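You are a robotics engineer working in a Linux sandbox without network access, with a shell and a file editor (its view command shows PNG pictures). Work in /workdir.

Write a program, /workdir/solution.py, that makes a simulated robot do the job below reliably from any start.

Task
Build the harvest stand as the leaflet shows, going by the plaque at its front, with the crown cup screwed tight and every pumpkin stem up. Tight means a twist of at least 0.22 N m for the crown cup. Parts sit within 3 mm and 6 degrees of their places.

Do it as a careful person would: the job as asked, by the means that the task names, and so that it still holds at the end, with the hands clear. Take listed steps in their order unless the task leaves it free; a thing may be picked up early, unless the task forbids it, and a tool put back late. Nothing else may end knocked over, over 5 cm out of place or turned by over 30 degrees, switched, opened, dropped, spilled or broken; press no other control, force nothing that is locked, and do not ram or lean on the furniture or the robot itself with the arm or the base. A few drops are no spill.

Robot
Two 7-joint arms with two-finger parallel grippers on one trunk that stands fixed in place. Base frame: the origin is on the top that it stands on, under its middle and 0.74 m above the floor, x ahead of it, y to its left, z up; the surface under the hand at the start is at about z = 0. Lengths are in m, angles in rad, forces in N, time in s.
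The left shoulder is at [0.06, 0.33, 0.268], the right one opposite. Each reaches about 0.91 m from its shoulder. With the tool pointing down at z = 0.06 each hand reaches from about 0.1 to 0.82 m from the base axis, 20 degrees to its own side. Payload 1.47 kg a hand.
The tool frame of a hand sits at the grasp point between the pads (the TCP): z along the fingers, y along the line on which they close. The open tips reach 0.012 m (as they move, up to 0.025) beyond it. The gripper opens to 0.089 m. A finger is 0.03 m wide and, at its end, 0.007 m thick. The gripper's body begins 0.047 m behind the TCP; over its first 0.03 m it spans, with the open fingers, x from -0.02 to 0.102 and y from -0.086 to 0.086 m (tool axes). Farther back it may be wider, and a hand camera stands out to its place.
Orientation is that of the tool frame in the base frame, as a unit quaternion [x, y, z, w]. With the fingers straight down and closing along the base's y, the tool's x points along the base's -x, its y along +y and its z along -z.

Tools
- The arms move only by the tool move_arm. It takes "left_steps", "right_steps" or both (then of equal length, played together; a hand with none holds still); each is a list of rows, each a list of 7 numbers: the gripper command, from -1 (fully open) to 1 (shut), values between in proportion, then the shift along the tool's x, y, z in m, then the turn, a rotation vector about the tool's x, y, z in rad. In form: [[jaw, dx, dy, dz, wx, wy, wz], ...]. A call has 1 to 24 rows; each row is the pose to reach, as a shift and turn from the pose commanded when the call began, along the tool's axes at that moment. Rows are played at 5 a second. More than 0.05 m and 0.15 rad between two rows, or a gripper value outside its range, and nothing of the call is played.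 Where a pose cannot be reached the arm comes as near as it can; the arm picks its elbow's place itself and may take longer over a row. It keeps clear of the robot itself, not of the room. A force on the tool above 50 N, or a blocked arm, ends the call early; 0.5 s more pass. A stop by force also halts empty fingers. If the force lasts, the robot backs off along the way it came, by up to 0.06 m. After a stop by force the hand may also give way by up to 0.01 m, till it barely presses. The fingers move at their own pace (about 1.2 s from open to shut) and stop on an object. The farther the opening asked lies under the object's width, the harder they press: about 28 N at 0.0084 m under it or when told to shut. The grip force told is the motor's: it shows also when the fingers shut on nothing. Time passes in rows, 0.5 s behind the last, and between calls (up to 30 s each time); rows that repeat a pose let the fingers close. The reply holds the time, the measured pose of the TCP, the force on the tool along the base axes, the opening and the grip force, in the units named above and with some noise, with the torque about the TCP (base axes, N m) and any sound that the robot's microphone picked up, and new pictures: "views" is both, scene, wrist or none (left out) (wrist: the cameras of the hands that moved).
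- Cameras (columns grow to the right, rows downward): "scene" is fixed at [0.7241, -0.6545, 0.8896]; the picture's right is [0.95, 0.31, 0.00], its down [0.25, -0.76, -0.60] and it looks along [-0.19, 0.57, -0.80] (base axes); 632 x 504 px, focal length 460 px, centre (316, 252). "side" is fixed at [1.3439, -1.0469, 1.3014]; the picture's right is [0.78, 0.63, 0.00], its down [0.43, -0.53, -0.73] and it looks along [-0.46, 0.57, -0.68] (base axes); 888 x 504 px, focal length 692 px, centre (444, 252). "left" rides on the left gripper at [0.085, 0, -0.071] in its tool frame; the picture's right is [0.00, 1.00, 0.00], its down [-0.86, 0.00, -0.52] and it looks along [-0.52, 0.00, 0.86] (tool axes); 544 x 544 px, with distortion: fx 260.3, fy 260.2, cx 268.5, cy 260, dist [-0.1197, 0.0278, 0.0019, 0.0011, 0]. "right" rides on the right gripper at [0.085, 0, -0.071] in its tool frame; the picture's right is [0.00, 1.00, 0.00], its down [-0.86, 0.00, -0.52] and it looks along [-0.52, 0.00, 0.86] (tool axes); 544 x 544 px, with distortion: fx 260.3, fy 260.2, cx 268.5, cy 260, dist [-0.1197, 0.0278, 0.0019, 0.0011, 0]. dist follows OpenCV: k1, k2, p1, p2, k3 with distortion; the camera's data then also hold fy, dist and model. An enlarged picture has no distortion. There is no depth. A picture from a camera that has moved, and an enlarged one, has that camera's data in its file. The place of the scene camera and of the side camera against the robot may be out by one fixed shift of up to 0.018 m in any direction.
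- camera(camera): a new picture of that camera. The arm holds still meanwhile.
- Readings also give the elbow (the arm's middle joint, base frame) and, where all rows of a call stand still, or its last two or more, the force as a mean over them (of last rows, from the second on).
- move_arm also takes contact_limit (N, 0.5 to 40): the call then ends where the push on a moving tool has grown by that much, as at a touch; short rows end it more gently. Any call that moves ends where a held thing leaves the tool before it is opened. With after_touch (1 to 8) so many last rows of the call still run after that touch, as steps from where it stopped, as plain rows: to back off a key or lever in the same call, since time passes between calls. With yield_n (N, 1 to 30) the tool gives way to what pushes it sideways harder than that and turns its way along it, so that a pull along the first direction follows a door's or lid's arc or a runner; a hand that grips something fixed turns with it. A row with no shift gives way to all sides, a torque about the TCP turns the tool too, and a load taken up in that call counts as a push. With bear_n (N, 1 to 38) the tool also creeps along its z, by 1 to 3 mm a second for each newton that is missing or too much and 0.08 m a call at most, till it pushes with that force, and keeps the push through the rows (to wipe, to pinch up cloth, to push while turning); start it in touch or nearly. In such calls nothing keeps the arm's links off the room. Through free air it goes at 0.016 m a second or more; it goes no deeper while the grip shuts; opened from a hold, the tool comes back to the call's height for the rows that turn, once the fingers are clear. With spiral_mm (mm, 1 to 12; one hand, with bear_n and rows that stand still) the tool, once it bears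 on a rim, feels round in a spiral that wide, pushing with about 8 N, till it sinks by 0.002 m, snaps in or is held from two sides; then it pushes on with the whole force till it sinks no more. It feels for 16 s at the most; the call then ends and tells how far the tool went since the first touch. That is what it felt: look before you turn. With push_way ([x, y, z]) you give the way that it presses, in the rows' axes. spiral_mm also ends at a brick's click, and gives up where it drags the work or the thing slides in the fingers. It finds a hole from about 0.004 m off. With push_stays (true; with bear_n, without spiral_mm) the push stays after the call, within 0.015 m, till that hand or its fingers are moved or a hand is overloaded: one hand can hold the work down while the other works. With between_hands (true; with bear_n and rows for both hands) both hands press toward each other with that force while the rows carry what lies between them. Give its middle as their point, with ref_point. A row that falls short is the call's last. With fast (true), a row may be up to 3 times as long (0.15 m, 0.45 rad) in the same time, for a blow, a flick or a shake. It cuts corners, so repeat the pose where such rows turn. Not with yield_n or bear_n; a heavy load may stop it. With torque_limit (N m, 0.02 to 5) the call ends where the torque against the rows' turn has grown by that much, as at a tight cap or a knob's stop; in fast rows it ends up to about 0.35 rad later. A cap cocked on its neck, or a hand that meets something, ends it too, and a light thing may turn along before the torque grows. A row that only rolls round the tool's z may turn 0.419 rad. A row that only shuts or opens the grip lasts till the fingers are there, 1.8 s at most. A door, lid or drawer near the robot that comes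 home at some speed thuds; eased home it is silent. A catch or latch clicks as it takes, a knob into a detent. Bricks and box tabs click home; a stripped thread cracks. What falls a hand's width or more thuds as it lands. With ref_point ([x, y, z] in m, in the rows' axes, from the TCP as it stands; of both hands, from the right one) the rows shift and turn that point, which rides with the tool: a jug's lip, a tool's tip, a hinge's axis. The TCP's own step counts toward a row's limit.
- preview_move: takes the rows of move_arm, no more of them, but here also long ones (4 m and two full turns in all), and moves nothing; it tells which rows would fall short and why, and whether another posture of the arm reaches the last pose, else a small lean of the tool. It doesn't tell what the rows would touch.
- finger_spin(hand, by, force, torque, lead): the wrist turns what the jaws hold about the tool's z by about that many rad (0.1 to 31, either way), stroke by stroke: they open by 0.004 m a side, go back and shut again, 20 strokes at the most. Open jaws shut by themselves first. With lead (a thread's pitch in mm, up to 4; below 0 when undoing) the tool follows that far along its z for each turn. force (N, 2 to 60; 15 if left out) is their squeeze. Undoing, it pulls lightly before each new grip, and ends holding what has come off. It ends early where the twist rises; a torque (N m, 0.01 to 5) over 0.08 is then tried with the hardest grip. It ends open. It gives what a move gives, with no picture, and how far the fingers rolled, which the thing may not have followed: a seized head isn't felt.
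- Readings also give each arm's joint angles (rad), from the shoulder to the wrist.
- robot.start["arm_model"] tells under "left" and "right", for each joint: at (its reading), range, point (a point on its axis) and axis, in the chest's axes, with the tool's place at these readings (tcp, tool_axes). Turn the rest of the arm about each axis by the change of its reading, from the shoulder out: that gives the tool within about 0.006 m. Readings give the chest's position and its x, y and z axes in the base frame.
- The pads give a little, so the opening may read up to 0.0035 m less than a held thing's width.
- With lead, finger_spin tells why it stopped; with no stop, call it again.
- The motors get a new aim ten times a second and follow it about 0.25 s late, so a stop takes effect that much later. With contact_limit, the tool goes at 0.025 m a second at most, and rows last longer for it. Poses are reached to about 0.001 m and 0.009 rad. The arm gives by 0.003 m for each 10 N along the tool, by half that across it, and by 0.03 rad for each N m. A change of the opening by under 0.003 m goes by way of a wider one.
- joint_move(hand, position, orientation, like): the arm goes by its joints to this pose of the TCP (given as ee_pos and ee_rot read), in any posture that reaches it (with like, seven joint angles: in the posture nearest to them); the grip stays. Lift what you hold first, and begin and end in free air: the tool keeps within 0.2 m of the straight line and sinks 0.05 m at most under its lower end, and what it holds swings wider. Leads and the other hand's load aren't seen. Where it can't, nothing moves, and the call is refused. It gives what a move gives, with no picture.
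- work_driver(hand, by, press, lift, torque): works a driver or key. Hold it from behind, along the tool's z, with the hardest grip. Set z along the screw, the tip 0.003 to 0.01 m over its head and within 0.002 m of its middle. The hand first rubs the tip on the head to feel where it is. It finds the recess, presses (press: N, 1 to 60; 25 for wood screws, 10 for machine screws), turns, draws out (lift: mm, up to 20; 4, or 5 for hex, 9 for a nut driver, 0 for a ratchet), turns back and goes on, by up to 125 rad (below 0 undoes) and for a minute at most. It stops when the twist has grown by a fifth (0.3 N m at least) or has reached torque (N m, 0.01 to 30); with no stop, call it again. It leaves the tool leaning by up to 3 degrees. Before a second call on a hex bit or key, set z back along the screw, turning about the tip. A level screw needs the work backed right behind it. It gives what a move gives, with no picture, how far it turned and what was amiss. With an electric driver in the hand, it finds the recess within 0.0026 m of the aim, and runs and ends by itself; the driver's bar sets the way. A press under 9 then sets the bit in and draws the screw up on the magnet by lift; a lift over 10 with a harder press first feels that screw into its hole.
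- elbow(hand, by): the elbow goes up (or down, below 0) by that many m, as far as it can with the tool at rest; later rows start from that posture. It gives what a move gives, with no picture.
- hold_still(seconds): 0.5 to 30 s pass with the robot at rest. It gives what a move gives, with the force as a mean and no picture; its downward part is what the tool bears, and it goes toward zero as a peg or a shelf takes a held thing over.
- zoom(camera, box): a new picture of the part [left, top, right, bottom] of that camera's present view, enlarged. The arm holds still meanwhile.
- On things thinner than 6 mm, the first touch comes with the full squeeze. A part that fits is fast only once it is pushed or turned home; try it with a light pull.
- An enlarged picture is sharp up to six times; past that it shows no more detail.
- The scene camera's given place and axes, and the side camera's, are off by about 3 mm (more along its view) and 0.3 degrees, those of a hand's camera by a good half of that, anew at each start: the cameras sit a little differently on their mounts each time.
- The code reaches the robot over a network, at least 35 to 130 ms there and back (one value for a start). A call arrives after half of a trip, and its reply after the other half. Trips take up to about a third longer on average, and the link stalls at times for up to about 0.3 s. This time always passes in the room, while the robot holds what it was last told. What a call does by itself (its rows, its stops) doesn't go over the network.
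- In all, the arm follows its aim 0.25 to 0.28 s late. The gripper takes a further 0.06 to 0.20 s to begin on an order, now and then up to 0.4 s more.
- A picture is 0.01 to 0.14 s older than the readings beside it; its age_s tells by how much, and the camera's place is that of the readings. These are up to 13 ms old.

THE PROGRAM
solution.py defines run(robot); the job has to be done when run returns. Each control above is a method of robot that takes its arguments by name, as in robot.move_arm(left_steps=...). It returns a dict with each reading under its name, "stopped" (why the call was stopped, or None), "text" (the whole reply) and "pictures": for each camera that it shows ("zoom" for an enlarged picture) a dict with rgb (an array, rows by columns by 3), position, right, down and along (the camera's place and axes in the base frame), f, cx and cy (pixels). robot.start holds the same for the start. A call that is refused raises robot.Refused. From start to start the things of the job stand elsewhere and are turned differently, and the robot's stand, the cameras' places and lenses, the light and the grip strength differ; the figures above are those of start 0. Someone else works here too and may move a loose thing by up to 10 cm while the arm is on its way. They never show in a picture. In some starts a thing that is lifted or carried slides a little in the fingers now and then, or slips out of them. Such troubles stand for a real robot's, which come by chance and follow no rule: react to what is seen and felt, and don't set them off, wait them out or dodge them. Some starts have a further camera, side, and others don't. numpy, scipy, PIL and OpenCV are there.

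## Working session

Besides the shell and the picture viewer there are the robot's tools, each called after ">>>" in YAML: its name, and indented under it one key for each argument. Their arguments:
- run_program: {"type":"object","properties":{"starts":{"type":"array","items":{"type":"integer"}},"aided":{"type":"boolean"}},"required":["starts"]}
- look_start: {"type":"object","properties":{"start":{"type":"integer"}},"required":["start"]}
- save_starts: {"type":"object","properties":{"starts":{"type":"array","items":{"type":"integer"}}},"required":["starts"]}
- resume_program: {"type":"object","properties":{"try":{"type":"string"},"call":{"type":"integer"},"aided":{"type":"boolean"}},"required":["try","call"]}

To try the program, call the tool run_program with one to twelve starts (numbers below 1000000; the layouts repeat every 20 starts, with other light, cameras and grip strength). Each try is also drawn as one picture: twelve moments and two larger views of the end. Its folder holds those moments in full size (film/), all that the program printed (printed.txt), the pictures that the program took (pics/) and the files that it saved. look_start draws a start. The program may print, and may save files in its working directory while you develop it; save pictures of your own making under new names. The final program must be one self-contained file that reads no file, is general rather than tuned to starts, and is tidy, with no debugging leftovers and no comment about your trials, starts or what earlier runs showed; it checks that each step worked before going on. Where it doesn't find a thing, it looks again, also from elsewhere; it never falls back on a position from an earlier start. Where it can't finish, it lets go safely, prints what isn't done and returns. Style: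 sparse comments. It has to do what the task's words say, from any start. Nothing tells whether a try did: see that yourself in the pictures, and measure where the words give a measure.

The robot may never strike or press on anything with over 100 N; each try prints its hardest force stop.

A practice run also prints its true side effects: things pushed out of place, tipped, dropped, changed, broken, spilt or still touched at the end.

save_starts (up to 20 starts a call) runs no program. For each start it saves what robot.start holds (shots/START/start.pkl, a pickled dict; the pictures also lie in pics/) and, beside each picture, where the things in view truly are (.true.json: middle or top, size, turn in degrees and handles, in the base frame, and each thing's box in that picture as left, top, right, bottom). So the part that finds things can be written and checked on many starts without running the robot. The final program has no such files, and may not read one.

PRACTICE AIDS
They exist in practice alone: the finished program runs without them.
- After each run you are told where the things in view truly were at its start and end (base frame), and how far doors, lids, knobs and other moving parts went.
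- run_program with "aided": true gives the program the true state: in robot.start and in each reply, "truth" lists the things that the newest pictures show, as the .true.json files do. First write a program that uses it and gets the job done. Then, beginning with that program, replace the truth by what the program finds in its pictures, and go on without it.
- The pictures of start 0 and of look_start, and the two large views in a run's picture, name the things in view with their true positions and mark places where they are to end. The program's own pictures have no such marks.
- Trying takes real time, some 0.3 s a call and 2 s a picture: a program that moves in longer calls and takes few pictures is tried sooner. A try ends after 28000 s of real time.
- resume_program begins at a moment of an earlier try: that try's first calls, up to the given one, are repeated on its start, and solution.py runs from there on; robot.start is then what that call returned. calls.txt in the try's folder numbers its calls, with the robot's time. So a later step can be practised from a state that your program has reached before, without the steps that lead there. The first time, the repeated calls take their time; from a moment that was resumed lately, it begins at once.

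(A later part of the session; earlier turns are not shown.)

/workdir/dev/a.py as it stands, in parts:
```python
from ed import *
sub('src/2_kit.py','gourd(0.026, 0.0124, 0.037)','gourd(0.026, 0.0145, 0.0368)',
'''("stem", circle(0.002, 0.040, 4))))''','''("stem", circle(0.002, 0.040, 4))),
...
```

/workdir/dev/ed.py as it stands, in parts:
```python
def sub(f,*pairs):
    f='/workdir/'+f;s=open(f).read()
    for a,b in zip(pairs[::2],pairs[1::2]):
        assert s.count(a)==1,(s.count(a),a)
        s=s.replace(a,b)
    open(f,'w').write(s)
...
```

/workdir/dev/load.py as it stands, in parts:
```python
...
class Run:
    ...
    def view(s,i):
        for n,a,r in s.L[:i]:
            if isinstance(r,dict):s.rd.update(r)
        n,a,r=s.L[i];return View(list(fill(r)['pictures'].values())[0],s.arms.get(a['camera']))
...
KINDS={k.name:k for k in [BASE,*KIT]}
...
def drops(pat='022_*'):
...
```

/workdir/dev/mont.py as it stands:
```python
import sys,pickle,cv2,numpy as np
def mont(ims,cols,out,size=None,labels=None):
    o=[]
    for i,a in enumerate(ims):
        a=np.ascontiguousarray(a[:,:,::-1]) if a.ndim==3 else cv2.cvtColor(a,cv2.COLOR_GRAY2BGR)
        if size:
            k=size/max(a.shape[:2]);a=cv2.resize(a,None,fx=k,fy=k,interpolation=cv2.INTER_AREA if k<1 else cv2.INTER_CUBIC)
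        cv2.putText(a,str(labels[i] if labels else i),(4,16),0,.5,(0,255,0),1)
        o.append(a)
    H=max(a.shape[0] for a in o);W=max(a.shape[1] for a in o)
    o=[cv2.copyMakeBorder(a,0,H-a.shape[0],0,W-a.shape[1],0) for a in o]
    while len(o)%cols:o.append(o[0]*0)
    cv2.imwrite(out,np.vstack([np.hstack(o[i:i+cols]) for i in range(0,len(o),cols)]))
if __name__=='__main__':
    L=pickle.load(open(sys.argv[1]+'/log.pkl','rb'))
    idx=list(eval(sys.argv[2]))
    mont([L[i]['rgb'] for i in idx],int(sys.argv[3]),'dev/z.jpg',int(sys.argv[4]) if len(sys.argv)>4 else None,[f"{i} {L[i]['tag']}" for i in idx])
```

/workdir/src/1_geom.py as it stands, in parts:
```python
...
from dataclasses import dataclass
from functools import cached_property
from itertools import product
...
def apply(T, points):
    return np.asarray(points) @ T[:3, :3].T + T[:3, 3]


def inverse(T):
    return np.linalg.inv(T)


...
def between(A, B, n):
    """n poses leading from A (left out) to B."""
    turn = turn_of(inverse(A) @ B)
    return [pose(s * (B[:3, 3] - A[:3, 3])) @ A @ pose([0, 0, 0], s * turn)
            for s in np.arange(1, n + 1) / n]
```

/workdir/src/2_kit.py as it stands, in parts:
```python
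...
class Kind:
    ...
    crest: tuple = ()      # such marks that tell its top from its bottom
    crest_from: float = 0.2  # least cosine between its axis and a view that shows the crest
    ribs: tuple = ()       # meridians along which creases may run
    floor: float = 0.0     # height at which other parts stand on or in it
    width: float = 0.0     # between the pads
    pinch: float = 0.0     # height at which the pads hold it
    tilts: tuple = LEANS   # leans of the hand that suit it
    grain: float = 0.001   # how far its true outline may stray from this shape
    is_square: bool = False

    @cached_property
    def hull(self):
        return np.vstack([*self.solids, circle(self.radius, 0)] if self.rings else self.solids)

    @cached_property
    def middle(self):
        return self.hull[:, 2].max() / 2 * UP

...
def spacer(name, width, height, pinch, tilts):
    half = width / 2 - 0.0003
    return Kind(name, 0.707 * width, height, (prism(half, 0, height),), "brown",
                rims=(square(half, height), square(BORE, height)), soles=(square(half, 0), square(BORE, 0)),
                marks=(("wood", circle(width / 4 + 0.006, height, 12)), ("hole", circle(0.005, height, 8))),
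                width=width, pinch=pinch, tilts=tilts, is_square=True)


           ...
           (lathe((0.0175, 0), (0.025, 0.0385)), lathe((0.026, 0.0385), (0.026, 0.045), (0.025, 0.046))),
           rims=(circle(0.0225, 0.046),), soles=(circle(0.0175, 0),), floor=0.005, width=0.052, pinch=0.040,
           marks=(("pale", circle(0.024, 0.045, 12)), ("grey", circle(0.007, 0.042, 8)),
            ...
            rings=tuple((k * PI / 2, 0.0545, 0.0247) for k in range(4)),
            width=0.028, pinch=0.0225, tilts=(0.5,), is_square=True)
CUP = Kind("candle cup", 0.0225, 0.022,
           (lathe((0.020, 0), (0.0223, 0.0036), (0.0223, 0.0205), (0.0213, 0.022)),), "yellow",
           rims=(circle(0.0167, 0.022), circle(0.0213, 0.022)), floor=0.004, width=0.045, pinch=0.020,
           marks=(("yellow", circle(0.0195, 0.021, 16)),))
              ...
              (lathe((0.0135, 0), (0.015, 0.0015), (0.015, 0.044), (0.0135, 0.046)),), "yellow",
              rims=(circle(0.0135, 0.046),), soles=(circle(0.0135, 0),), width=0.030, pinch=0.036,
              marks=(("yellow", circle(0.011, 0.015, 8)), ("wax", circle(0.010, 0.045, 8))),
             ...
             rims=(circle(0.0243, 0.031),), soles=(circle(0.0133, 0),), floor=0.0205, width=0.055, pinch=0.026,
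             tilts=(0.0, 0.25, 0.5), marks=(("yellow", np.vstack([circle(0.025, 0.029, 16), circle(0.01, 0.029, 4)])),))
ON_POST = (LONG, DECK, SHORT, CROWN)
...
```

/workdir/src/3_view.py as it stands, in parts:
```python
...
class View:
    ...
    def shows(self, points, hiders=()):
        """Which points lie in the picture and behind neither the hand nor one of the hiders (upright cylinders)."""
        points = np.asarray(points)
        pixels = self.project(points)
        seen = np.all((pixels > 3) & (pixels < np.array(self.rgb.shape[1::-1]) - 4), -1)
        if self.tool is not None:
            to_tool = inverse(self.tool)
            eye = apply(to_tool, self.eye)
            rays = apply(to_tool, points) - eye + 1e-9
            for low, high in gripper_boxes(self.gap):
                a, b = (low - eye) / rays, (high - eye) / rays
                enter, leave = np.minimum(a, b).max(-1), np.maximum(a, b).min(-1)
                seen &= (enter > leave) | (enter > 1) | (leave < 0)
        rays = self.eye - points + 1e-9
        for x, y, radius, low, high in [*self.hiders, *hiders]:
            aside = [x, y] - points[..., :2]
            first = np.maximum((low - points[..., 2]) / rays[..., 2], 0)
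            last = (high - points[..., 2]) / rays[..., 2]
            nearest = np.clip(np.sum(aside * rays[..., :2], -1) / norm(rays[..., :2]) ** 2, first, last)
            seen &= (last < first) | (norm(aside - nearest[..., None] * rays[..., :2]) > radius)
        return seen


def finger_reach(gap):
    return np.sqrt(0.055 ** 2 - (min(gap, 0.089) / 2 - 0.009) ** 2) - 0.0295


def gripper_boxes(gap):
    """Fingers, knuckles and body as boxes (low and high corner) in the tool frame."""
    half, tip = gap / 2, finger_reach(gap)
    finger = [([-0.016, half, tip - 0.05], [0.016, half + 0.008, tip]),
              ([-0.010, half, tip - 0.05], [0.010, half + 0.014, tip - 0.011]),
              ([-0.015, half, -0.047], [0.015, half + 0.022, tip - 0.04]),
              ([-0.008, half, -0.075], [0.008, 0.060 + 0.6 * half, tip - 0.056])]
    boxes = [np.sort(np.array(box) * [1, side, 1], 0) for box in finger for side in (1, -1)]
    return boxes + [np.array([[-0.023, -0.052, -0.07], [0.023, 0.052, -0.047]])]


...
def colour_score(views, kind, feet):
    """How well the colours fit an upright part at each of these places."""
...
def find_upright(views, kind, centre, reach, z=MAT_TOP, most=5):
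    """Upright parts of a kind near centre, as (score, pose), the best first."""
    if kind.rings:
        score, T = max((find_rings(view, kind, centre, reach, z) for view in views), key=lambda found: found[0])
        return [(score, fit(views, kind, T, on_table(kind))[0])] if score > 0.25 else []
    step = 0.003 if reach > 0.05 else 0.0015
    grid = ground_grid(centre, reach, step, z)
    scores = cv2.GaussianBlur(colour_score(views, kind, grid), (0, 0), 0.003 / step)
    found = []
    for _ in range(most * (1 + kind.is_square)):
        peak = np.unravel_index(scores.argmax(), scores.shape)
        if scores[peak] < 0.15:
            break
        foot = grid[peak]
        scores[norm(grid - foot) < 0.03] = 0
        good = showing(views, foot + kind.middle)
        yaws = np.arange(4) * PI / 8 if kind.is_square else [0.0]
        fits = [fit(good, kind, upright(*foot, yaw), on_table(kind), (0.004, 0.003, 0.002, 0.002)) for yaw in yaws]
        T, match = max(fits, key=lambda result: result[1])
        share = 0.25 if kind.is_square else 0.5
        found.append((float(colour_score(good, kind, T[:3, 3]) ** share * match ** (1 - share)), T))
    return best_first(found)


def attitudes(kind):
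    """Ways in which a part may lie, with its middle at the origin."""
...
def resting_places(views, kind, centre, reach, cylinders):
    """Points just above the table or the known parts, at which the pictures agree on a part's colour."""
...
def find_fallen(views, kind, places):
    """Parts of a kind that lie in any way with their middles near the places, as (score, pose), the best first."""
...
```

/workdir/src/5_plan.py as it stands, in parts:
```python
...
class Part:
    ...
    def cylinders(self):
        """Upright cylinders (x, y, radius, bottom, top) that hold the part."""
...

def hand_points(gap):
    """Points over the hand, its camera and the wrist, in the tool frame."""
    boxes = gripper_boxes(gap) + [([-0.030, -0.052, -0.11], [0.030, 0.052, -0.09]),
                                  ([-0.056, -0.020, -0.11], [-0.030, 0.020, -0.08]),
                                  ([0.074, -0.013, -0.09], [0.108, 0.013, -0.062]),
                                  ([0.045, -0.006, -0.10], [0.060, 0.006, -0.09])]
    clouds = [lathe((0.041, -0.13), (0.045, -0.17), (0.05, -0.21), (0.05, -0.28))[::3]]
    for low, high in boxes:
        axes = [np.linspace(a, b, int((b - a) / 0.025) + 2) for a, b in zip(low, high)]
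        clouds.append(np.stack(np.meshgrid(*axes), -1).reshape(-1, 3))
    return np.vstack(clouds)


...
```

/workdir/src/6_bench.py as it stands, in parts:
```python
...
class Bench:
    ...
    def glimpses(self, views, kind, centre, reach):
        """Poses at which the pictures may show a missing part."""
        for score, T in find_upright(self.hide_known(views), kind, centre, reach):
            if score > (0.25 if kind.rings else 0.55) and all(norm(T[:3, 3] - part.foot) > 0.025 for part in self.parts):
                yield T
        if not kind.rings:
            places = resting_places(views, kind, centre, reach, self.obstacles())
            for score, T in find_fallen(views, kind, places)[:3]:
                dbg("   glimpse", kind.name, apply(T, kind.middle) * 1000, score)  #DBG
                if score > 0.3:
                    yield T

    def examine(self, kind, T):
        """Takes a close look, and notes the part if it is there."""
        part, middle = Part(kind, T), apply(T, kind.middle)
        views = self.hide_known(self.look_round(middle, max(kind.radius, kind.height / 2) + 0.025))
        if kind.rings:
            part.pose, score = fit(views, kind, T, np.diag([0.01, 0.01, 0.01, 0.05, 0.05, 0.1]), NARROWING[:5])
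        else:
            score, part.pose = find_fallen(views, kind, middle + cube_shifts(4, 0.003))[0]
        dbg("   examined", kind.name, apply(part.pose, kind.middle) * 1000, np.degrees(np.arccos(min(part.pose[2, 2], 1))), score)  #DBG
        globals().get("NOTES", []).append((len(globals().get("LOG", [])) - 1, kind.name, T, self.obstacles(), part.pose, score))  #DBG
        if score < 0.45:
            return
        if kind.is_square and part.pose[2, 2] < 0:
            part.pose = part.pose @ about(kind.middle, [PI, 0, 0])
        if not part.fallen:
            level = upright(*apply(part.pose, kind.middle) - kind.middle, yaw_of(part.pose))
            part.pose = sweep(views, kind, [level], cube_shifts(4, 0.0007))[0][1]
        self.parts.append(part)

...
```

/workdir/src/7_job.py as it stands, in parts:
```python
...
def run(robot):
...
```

```bash
tail -n +7 /tmp/bash_jobs.1000/ae02c302cb25/stdout; cd /workdir/dev; cat > t1.py <<'E'
from load import *
import cProfile,pstats
cv2.setNumThreads(1)
for n,e in enumerate(drops()):
    if n==15:
        K=KINDS[e['kind']];views=[e['R'].view(i) for i in e['idx']]
        cyl=[c for k_,T,_ in e['parts'] for c in Part(KINDS[k_],T).cylinders()]
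        for v in views:v.hiders=[(x,y,r-.001,lo+.002,hi-.002) for x,y,r,lo,hi in cyl]
        P=resting_places(views,K,e['c']*[1,1,0],.07,cyl);print(len(P),len(attitudes(K)))
        cProfile.run('find_fallen(views,K,P)','p');pstats.Stats('p').sort_stats('cumtime').print_stats(14)
E
OMP_NUM_THREADS=1 python3 t1.py | cut -c1-130 | grep -v '^$'
```

```text
candle_cup 7 5s ([522, 47, 42], 0) | 0.90 [522. 47. 39.] t2 | 0.31 [527. 217. 38.] t11
candle_cup 8 11s ([522, 228, 19], 0) | 0.70 [522. 228. 18.] t5 | 0.60 [523. 47. 41.] t2
candle_cup 13 6s ([486, 14, 138], 0) | 0.91 [487. 15. 137.] t2 | 0.38 [518. 199. 38.] t11
candle_cup 17 6s ([507, 7, 138], 0) | 0.86 [508. 7. 137.] t0 | 0.22 [514. 21. 166.] t64
candle_cup 31 5s ([527, 89, 16], 16) | 0.89 [527. 90. 11.] t8 | 0.41 [527. 84. 38.] t51
candle_cup 43 2s ([505, 7, 138], 0) | 0.96 [504. 7. 136.] t5
candle_cup 49 11s ([456, -100, 138], 0) | 0.82 [ 456. -100. 137.] t2 | 0.27 [ 278. -202. 49.] t39
candle_cup 64 1s ([1383, 109, -729], 180)
candle_cup 65 2s ([548, 80, 22], 93) | 0.76 [549. 80. 22.] t90 | 0.24 [552. 66. 50.] t67
crown_cup 12 9s None | 0.60 [559. 63. 18.] t45 | 0.39 [530. 86. 17.] t26
crown_cup 16 9s None | 0.58 [567. 85. 17.] t47 | 0.36 [488. 8. 134.] t37
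crown_cup 21 16s None | 0.87 [609. 186. 19.] t3 | 0.56 [511. 4. 134.] t37
crown_cup 35 9s None | 0.74 [568. 77. 17.] t47 | 0.33 [528. 85. 17.] t47
crown_cup 41 10s None | 0.61 [596. 107. 24.] t73 | 0.48 [496. 3. 150.] t39
crown_cup 48 6s None | 0.80 [597. 270. 19.] t3 | 0.53 [597. 269. 46.] t50
crown_cup 55 11s None | 0.78 [584. 305. 20.] t3 | 0.47 [497. 95. 40.] t67
crown_cup 68 4s None | 0.48 [550. -46. 35.] t24 | 0.14 [566. -45. 64.] t64
long_spacer 6 151s ([361, 300, 37], 81) | 0.82 [361. 300. 36.] t81 | 0.35 [434. 482. 37.] t67
long_spacer 30 128s ([543, 248, 43], 108) | 0.87 [544. 249. 44.] t73 | 0.40 [369. 63. 23.] t94
long_spacer 63 88s ([369, 386, 33], 90) | 0.84 [369. 386. 32.] t88 | 0.38 [559. 445. 24.] t92
short_spacer 11 86s ([310, 176, 36], 42) | 0.49 [457. 139. 21.] t77 | 0.47 [379. 84. 18.] t72
short_spacer 15 86s ([501, 115, 22], 90) | 0.81 [502. 115. 20.] t90 | 0.48 [590. 67. 23.] t72
short_spacer 34 75s ([497, 66, 50], 2) | 0.80 [498. 66. 48.] t2 | 0.47 [594. 63. 22.] t73
short_spacer 40 89s ([416, 294, 22], 90) | 0.81 [416. 294. 20.] t90 | 0.39 [592. 84. 20.] t80
short_spacer 47 108s ([431, 355, 33], 0) | 0.89 [431. 355. 32.] t0 | 0.39 [343. 392. 21.] t94
short_spacer 54 76s ([432, 339, 33], 0) | 0.84 [432. 339. 32.] t0 | 0.41 [395. 428. 14.] t95
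short_spacer 67 96s ([458, 335, 22], 90) | 0.84 [459. 334. 20.] t90 | 0.52 [406. 375. 20.] t80
2583 201
Tue Dec 22 19:18:16 2026    p
         23005802 function calls in 41.090 seconds
   Ordered by: cumulative time
   List reduced from 174 to 14 due to restriction <14>
   ncalls  tottime  percall  cumtime  percall filename:lineno(function)
        1    0.000    0.000   41.090   41.090 {built-in method builtins.exec}
        1    0.000    0.000   41.090   41.090 <string>:1(<module>)
        1    0.007    0.007   41.089   41.089 /workdir/src/3_view.py:491(find_fallen)
      123    0.128    0.001   40.349    0.328 /workdir/src/3_view.py:346(sweep)
    13862    0.472    0.000   39.954    0.003 /workdir/src/3_view.py:327(likeness)
    13897    1.320    0.000   31.493    0.002 /workdir/src/3_view.py:199(outline)
    14302    8.281    0.001   21.454    0.002 /workdir/src/3_view.py:106(shows)
   709352    0.604    0.000    6.759    0.000 /workdir/src/1_geom.py:72(norm)
  1359754    6.135    0.000    6.135    0.000 {method 'reduce' of 'numpy.ufunc' objects}
    69925    0.302    0.000    4.450    0.000 /workdir/src/3_view.py:34(project)
    13897    0.157    0.000    4.029    0.000 /workdir/src/3_view.py:61(sample)
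    60726    0.987    0.000    3.564    0.000 /workdir/src/3_view.py:189(resample)
    83787    1.386    0.000    3.243    0.000 /workdir/src/3_view.py:42(through_lens)
```

```bash
cd /workdir/dev; cat > e.py <<'E'
from ed import *
between('src/3_view.py','''        if self.tool is not None:
            to_tool''','def finger_reach','''        if self.tool is not None:
            to_tool = inverse(self.tool)
            eye = apply(to_tool, self.eye)
            rays = apply(to_tool, points) - eye + 1e-9
            enter, leave = 0.0, 1.0
            for (low, high), ray in zip((gripper_boxes(self.gap) - eye).T, np.moveaxis(rays, -1, 0)[..., None]):
                a, b = low / ray, high / ray
                enter, leave = np.maximum(enter, np.minimum(a, b)), np.minimum(leave, np.maximum(a, b))
            seen &= np.all(enter > leave, -1)
        x, y, radius, low, high = np.reshape([*self.hiders, *hiders], (-1, 5)).T
        px, py, pz = np.moveaxis(points, -1, 0)[..., None]
        dx, dy, dz = np.moveaxis(self.eye - points + 1e-9, -1, 0)[..., None]
        first, last = np.maximum((low - pz) / dz, 0), (high - pz) / dz
        nearest = np.clip(((x - px) * dx + (y - py) * dy) / (dx * dx + dy * dy), first, last)
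        return seen & np.all((last < first) | (np.hypot(x - px - nearest * dx, y - py - nearest * dy) > radius), -1)


''')
sub('src/3_view.py','def gripper_boxes(gap):','@cache\ndef gripper_boxes(gap):',
'return boxes + [np.array([[-0.023, -0.052, -0.07], [0.023, 0.052, -0.047]])]','return np.array(boxes + [([-0.023, -0.052, -0.07], [0.023, 0.052, -0.047])])',
'range(most * (1 + kind.is_square))','range(most)','''        share = 0.25 if kind.is_square else 0.5
        found.append((float(colour_score(good, kind, T[:3, 3]) ** share * match ** (1 - share)), T))''','''        found.append((float(np.sqrt(colour_score(good, kind, T[:3, 3]) * match)), T))''')
sub('src/5_plan.py','''    boxes = gripper_boxes(gap) + [([-0.030, -0.052, -0.11], [0.030, 0.052, -0.09]),
                                  ([-0.056, -0.020, -0.11], [-0.030, 0.020, -0.08]),
                                  ([0.074, -0.013, -0.09], [0.108, 0.013, -0.062]),
                                  ([0.045, -0.006, -0.10], [0.060, 0.006, -0.09])]''','''    boxes = [*gripper_boxes(gap),
             ([-0.030, -0.052, -0.11], [0.030, 0.052, -0.09]), ([-0.056, -0.020, -0.11], [-0.030, 0.020, -0.08]),
             ([0.074, -0.013, -0.09], [0.108, 0.013, -0.062]), ([0.045, -0.006, -0.10], [0.060, 0.006, -0.09])]''',
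'def hand_points(gap):','@cache\ndef hand_points(gap):')
sub('src/1_geom.py','import cached_property','import cache, cached_property')
sub('src/2_kit.py','''    is_square: bool = False
''','''    doubt: float = 0.38    # the rating that other things may get when they are taken for it
    is_square: bool = False
''','pinch=pinch, tilts=tilts, is_square=True)','pinch=pinch, tilts=tilts, doubt=0.62, is_square=True)',
'width=0.052, pinch=0.040,','width=0.052, pinch=0.040, doubt=0.6,','width=0.045, pinch=0.020,','width=0.045, pinch=0.020, doubt=0.52,',
'width=0.030, pinch=0.036,','width=0.030, pinch=0.036, doubt=0.48,','tilts=(0.0, 0.25, 0.5), marks=','tilts=(0.0, 0.25, 0.5), doubt=0.48,\n             marks=','tilts=(0.5,), is_square','tilts=(0.5,), doubt=0.5, is_square')
sub('src/6_bench.py','if score < 0.45:','if score < kind.doubt:','if score > 0.3:','if score > 0.8 * kind.doubt:')
E
python3 e.py && OMP_NUM_THREADS=1 python3 t1.py | cut -c1-130 | grep -v '^$' | head -14; cd ..; sh dev/mk.sh dev/job3.py
```

```text
2583 201
Tue Dec 22 19:32:17 2026    p
         14252978 function calls in 23.723 seconds
   Ordered by: cumulative time
   List reduced from 173 to 14 due to restriction <14>
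   ncalls  tottime  percall  cumtime  percall filename:lineno(function)
        1    0.000    0.000   23.722   23.722 {built-in method builtins.exec}
        1    0.000    0.000   23.722   23.722 <string>:1(<module>)
        1    0.007    0.007   23.722   23.722 /workdir/src/3_view.py:490(find_fallen)
      123    0.120    0.001   23.446    0.191 /workdir/src/3_view.py:346(sweep)
    13862    0.413    0.000   22.996    0.002 /workdir/src/3_view.py:327(likeness)
    13897    1.246    0.000   15.033    0.001 /workdir/src/3_view.py:199(outline)
    14302    2.568    0.000    4.969    0.000 /workdir/src/3_view.py:106(shows)
    69925    0.291    0.000    4.452    0.000 /workdir/src/3_view.py:34(project)
```

>>> run_program:
  starts: [2,3,4,6,7,17]
  aided: true

```text
start 2: the program ran to its end; ended at 1912 s after 1067 calls; force stops 0; side effects: none; picture: runs/025_start2/film.png
truly, at the start (base frame, m): stand base middle [0.487, -0.04, 0.103], turned 90.0 degrees; thumb pot middle [0.594, -0.448, 0.031], turned 95.0 degrees; thyme plug middle [0.505, -0.456, 0.049], turned 95.0 degrees; baby pumpkin middle [0.405, -0.465, 0.029], turned 95.0 degrees; thumb pot middle [0.585, -0.354, 0.031], turned 95.0 degrees; thyme plug middle [0.496, -0.361, 0.049], turned 95.0 degrees; baby pumpkin middle [0.396, -0.371, 0.029], turned 135.0 degrees; thumb pot middle [0.577, -0.259, 0.031], turned 95.0 degrees; thyme plug middle [0.488, -0.267, 0.049], turned 95.0 degrees; baby pumpkin middle [0.388, -0.276, 0.029], turned 175.0 degrees; long spacer middle [0.346, 0.364, 0.056], turned 90.0 degrees; short spacer middle [0.416, 0.364, 0.033], turned 90.0 degrees; round deck middle [0.403, 0.224, 0.02], turned 90.0 degrees; candle cup middle [0.521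, 0.139, 0.019], turned 90.0 degrees; beeswax candle middle [0.521, 0.287, 0.031], turned 90.0 degrees; candle cup middle [0.521, 0.214, 0.019], turned 90.0 degrees
truly, at the end (base frame, m): stand base middle [0.533, -0.065, 0.103], turned 93.0 degrees; thumb pot middle [0.578, -0.137, 0.047], turned 88.0 degrees; thyme plug middle [0.58, -0.137, 0.07], turned 95.0 degrees; baby pumpkin middle [0.493, -0.14, 0.045], turned 68.0 degrees; thumb pot middle [0.447, -0.07, 0.047], turned 148.0 degrees; thyme plug middle [0.447, -0.069, 0.07], turned 170.0 degrees; baby pumpkin middle [0.487, 0.006, 0.045], turned -122.0 degrees; thumb pot middle [0.571, 0.01, 0.047], turned 88.0 degrees; thyme plug middle [0.572, 0.01, 0.07], turned 77.0 degrees; baby pumpkin middle [0.617, -0.061, 0.045], turned -162.0 degrees; long spacer middle [0.533, -0.065, 0.071], turned 3.0 degrees; short spacer middle [0.533, -0.065, 0.168], turned -177.0 degrees; round deck middle [0.533, -0.066, 0.131], turned -177.0 degrees; candle cup middle [0.532, -0.012, 0.138], turned -17.0 degrees; beeswax candle middle [0.532, -0.012, 0.154], turned 73.0 degrees; candle cup middle [0.536, -0.12, 0.138], turned -137.0 degrees
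real 2214 cpu 401

start 3: the program ran to its end; ended at 1487 s after 847 calls; force stops 0; side effects: none; picture: runs/025_start3/film.png
truly, at the start (base frame, m): stand base middle [0.507, -0.046, 0.103], turned 89.0 degrees; thumb pot middle [0.604, -0.439, 0.031], turned 93.0 degrees; thyme plug middle [0.515, -0.444, 0.049], turned 93.0 degrees; baby pumpkin middle [0.414, -0.45, 0.029], turned 93.0 degrees; thumb pot middle [0.599, -0.345, 0.031], turned 93.0 degrees; thyme plug middle [0.509, -0.349, 0.049], turned 93.0 degrees; baby pumpkin middle [0.409, -0.355, 0.029], turned 133.0 degrees; thumb pot middle [0.593, -0.25, 0.031], turned 93.0 degrees; thyme plug middle [0.504, -0.254, 0.049], turned 93.0 degrees; baby pumpkin middle [0.404, -0.26, 0.029], turned 173.0 degrees; long spacer middle [0.354, 0.368, 0.056], turned 90.0 degrees; short spacer middle [0.424, 0.367, 0.033], turned 90.0 degrees; round deck middle [0.411, 0.227, 0.02], turned 90.0 degrees; candle cup middle [0.528, 0.142, 0.019], turned 90.0 degrees; beeswax candle middle [0.529, 0.29, 0.031], turned 90.0 degrees; candle cup middle [0.529, 0.217, 0.019], turned 90.0 degrees
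truly, at the end (base frame, m): stand base middle [0.507, -0.046, 0.103], turned 89.0 degrees; thumb pot middle [0.548, -0.121, 0.047], turned 85.0 degrees; thyme plug middle [0.55, -0.119, 0.07], turned 88.0 degrees; baby pumpkin middle [0.463, -0.117, 0.045], turned -32.0 degrees; thumb pot middle [0.421, -0.044, 0.047], turned 129.0 degrees; thyme plug middle [0.421, -0.043, 0.07], turned 162.0 degrees; baby pumpkin middle [0.465, 0.028, 0.045], turned 142.0 degrees; thumb pot middle [0.55, 0.026, 0.047], turned 82.0 degrees; thyme plug middle [0.552, 0.026, 0.07], turned 62.0 degrees; baby pumpkin middle [0.592, -0.048, 0.045], turned -120.0 degrees; long spacer middle [0.506, -0.047, 0.071], turned 179.0 degrees; short spacer middle [0.507, -0.046, 0.168], turned 90.0 degrees; round deck middle [0.506, -0.046, 0.131], turned 180.0 degrees; candle cup middle [0.506, 0.009, 0.138], turned 65.0 degrees; beeswax candle middle [0.506, 0.009, 0.154], turned 70.0 degrees; candle cup middle [0.507, -0.1, 0.138], turned 63.0 degrees
real 1592 cpu 184

start 4: the program ran to its end; ended at 901 s after 512 calls; force stops 0; side effects: none; picture: runs/025_start4/film.png
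truly, at the start (base frame, m): stand base middle [0.482, -0.047, 0.103], turned 91.0 degrees; thumb pot middle [0.582, -0.43, 0.031], turned 92.0 degrees; thyme plug middle [0.493, -0.433, 0.049], turned 92.0 degrees; baby pumpkin middle [0.393, -0.437, 0.029], turned 92.0 degrees; thumb pot middle [0.579, -0.335, 0.031], turned 92.0 degrees; thyme plug middle [0.49, -0.338, 0.049], turned 92.0 degrees; baby pumpkin middle [0.389, -0.342, 0.029], turned 132.0 degrees; thumb pot middle [0.575, -0.24, 0.031], turned 92.0 degrees; thyme plug middle [0.486, -0.243, 0.049], turned 92.0 degrees; baby pumpkin middle [0.386, -0.247, 0.029], turned 172.0 degrees; long spacer middle [0.368, 0.377, 0.056], turned 86.0 degrees; short spacer middle [0.438, 0.372, 0.033], turned 86.0 degrees; round deck middle [0.414, 0.233, 0.02], turned 86.0 degrees; candle cup middle [0.526, 0.14, 0.019], turned 86.0 degrees; beeswax candle middle [0.537, 0.287, 0.031], turned 86.0 degrees; candle cup middle [0.531, 0.215, 0.019], turned 86.0 degrees
truly, at the end (base frame, m): stand base middle [0.482, -0.047, 0.103], turned 91.0 degrees; thumb pot middle [0.526, -0.119, 0.047], turned 83.0 degrees; thyme plug middle [0.527, -0.119, 0.07], turned -57.0 degrees; baby pumpkin middle [0.393, -0.437, 0.029], turned 92.0 degrees; thumb pot middle [0.397, -0.047, 0.047], turned 133.0 degrees; thyme plug middle [0.397, -0.047, 0.07], turned 164.0 degrees; baby pumpkin middle [0.566, -0.046, 0.045], turned 103.0 degrees; thumb pot middle [0.524, 0.028, 0.047], turned -179.0 degrees; thyme plug middle [0.526, 0.026, 0.07], turned 32.0 degrees; baby pumpkin middle [0.554, -0.226, 0.029], turned 19.0 degrees; long spacer middle [0.368, 0.377, 0.056], turned 86.0 degrees; short spacer middle [0.438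, 0.372, 0.033], turned 86.0 degrees; round deck middle [0.414, 0.233, 0.02], turned 86.0 degrees; candle cup middle [0.526, 0.14, 0.019], turned 86.0 degrees; beeswax candle middle [0.537, 0.287, 0.031], turned 86.0 degrees; candle cup middle [0.531, 0.215, 0.019], turned 86.0 degrees
GIVEUP a thyme plug is nowhere to be seen
ValueError('min() iterable argument is empty')
real 909 cpu 223

start 6: the program ran to its end; ended at 1899 s after 1020 calls; force stops 0; side effects: harvest pot2 broken; picture: runs/025_start6/film.png
truly, at the start (base frame, m): stand base middle [0.503, -0.048, 0.103], turned 88.0 degrees; thumb pot middle [0.588, -0.482, 0.031], turned 87.0 degrees; thyme plug middle [0.499, -0.476, 0.049], turned 87.0 degrees; baby pumpkin middle [0.398, -0.471, 0.029], turned 87.0 degrees; thumb pot middle [0.593, -0.387, 0.031], turned 87.0 degrees; thyme plug middle [0.504, -0.381, 0.049], turned 87.0 degrees; baby pumpkin middle [0.404, -0.376, 0.029], turned 127.0 degrees; thumb pot middle [0.599, -0.292, 0.031], turned 87.0 degrees; thyme plug middle [0.51, -0.286, 0.049], turned 87.0 degrees; baby pumpkin middle [0.41, -0.28, 0.029], turned 167.0 degrees; long spacer middle [0.346, 0.379, 0.056], turned 91.0 degrees; short spacer middle [0.416, 0.381, 0.033], turned 91.0 degrees; round deck middle [0.406, 0.24, 0.02], turned 91.0 degrees; candle cup middle [0.526, 0.158, 0.019], turned 91.0 degrees; beeswax candle middle [0.522, 0.306, 0.031], turned 91.0 degrees; candle cup middle [0.524, 0.233, 0.019], turned 91.0 degrees
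truly, at the end (base frame, m): stand base middle [0.502, -0.048, 0.103], turned 84.0 degrees; thumb pot middle [0.537, -0.125, 0.047], turned 64.0 degrees; thyme plug middle [0.499, -0.476, 0.049], turned 87.0 degrees; baby pumpkin middle [0.453, -0.116, 0.045], turned -57.0 degrees; thumb pot middle [0.418, -0.04, 0.047], turned 145.0 degrees; thyme plug middle [0.418, -0.04, 0.07], turned 164.0 degrees; baby pumpkin middle [0.467, 0.028, 0.045], turned -112.0 degrees; thumb pot middle [9.315, -2.917, -60.733], turned -132.0 degrees; thyme plug middle [0.538, -0.125, 0.07], turned 140.0 degrees; baby pumpkin middle [0.587, -0.057, 0.045], turned 152.0 degrees; long spacer middle [0.503, -0.048, 0.071], turned 174.0 degrees; short spacer middle [0.502, -0.048, 0.168], turned 84.0 degrees; round deck middle [0.502, -0.048, 0.131], turned 175.0 degrees; candle cup middle [0.506, 0.005, 0.138], turned 66.0 degrees; beeswax candle middle [0.506, 0.005, 0.154], turned 37.0 degrees; candle cup middle [0.497, -0.102, 0.138], turned 49.0 degrees
GIVEUP a thumb pot is nowhere to be seen
GIVEUP a thyme plug is nowhere to be seen
real 2279 cpu 410

start 7: the program ran to its end; ended at 1940 s after 1029 calls; force stops 0; side effects: none; picture: runs/025_start7/film.png
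truly, at the start (base frame, m): stand base middle [0.453, -0.044, 0.103], turned 95.0 degrees; thumb pot middle [0.595, -0.444, 0.031], turned 93.0 degrees; thyme plug middle [0.506, -0.449, 0.049], turned 93.0 degrees; baby pumpkin middle [0.406, -0.454, 0.029], turned 93.0 degrees; thumb pot middle [0.59, -0.349, 0.031], turned 93.0 degrees; thyme plug middle [0.501, -0.354, 0.049], turned 93.0 degrees; baby pumpkin middle [0.401, -0.359, 0.029], turned 133.0 degrees; thumb pot middle [0.585, -0.255, 0.031], turned 93.0 degrees; thyme plug middle [0.496, -0.259, 0.049], turned 93.0 degrees; baby pumpkin middle [0.396, -0.264, 0.029], turned 173.0 degrees; long spacer middle [0.35, 0.365, 0.056], turned 90.0 degrees; short spacer middle [0.42, 0.365, 0.033], turned 90.0 degrees; round deck middle [0.407, 0.225, 0.02], turned 90.0 degrees; candle cup middle [0.525, 0.14, 0.019], turned 90.0 degrees; beeswax candle middle [0.525, 0.288, 0.031], turned 90.0 degrees; candle cup middle [0.525, 0.215, 0.019], turned 90.0 degrees
truly, at the end (base frame, m): stand base middle [0.453, -0.044, 0.103], turned 95.0 degrees; thumb pot middle [0.502, -0.115, 0.047], turned 91.0 degrees; thyme plug middle [0.368, -0.049, 0.07], turned 141.0 degrees; baby pumpkin middle [0.418, -0.12, 0.045], turned 134.0 degrees; thumb pot middle [0.368, -0.05, 0.047], turned -25.0 degrees; thyme plug middle [0.446, 0.007, 0.059], turned 116.0 degrees; baby pumpkin middle [0.405, 0.025, 0.045], turned 147.0 degrees; thumb pot middle [0.467, 0.015, 0.053], turned 97.0 degrees; thyme plug middle [0.502, -0.117, 0.07], turned 1.0 degrees; baby pumpkin middle [0.534, -0.042, 0.046], turned 145.0 degrees; long spacer middle [0.453, -0.045, 0.072], turned 95.0 degrees; short spacer middle [0.42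, 0.365, 0.033], turned 90.0 degrees; round deck middle [0.542, 0.039, 0.053], turned 106.0 degrees; candle cup middle [0.525, 0.14, 0.019], turned 90.0 degrees; beeswax candle middle [0.525, 0.288, 0.031], turned 90.0 degrees; candle cup middle [0.525, 0.215, 0.019], turned 90.0 degrees
GIVEUP a thumb pot is nowhere to be seen
GIVEUP a thyme plug is nowhere to be seen
GIVEUP the white pumpkin could not be set in its place
ValueError('min() iterable argument is empty')
real 2347 cpu 664

start 17: the program ran to its end; ended at 2580 s after 1416 calls; force stops 0; side effects: none; picture: runs/025_start17/film.png
truly, at the start (base frame, m): stand base middle [0.437, -0.045, 0.103], turned 136.0 degrees; thumb pot middle [0.796, -0.233, 0.031], turned 139.0 degrees; thyme plug middle [0.737, -0.3, 0.049], turned 139.0 degrees; baby pumpkin middle [0.672, -0.376, 0.029], turned 139.0 degrees; thumb pot middle [0.724, -0.171, 0.031], turned 139.0 degrees; thyme plug middle [0.665, -0.238, 0.049], turned 139.0 degrees; baby pumpkin middle [0.6, -0.314, 0.029], turned 179.0 degrees; thumb pot middle [0.652, -0.108, 0.031], turned 139.0 degrees; thyme plug middle [0.593, -0.176, 0.049], turned 139.0 degrees; baby pumpkin middle [0.528, -0.252, 0.029], turned -141.0 degrees; long spacer middle [0.06, 0.152, 0.056], turned 135.0 degrees; short spacer middle [0.11, 0.202, 0.033], turned 135.0 degrees; round deck middle [0.199, 0.093, 0.02], turned 135.0 degrees; candle cup middle [0.343, 0.117, 0.019], turned 135.0 degrees; beeswax candle middle [0.238, 0.221, 0.031], turned 135.0 degrees; candle cup middle [0.29, 0.17, 0.019], turned 135.0 degrees
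truly, at the end (base frame, m): stand base middle [0.437, -0.045, 0.103], turned 136.0 degrees; thumb pot middle [0.521, -0.066, 0.047], turned -175.0 degrees; thyme plug middle [0.519, -0.067, 0.07], turned -90.0 degrees; baby pumpkin middle [0.461, -0.125, 0.045], turned -70.0 degrees; thumb pot middle [0.378, -0.106, 0.047], turned 131.0 degrees; thyme plug middle [0.377, -0.104, 0.07], turned 153.0 degrees; baby pumpkin middle [0.354, -0.024, 0.045], turned -27.0 degrees; thumb pot middle [0.414, 0.036, 0.047], turned -176.0 degrees; thyme plug middle [0.746, -0.19, 0.027], turned 38.0 degrees; baby pumpkin middle [0.495, 0.016, 0.045], turned -65.0 degrees; long spacer middle [0.437, -0.044, 0.071], turned -44.0 degrees; short spacer middle [0.438, -0.045, 0.168], turned 136.0 degrees; round deck middle [0.438, -0.045, 0.131], turned 46.0 degrees; candle cup middle [0.4, -0.007, 0.138], turned -30.0 degrees; beeswax candle middle [0.4, -0.007, 0.154], turned -88.0 degrees; candle cup middle [0.476, -0.082, 0.138], turned 91.0 degrees
GIVEUP the thyme plug could not be set in its place
real 3014 cpu 547
```

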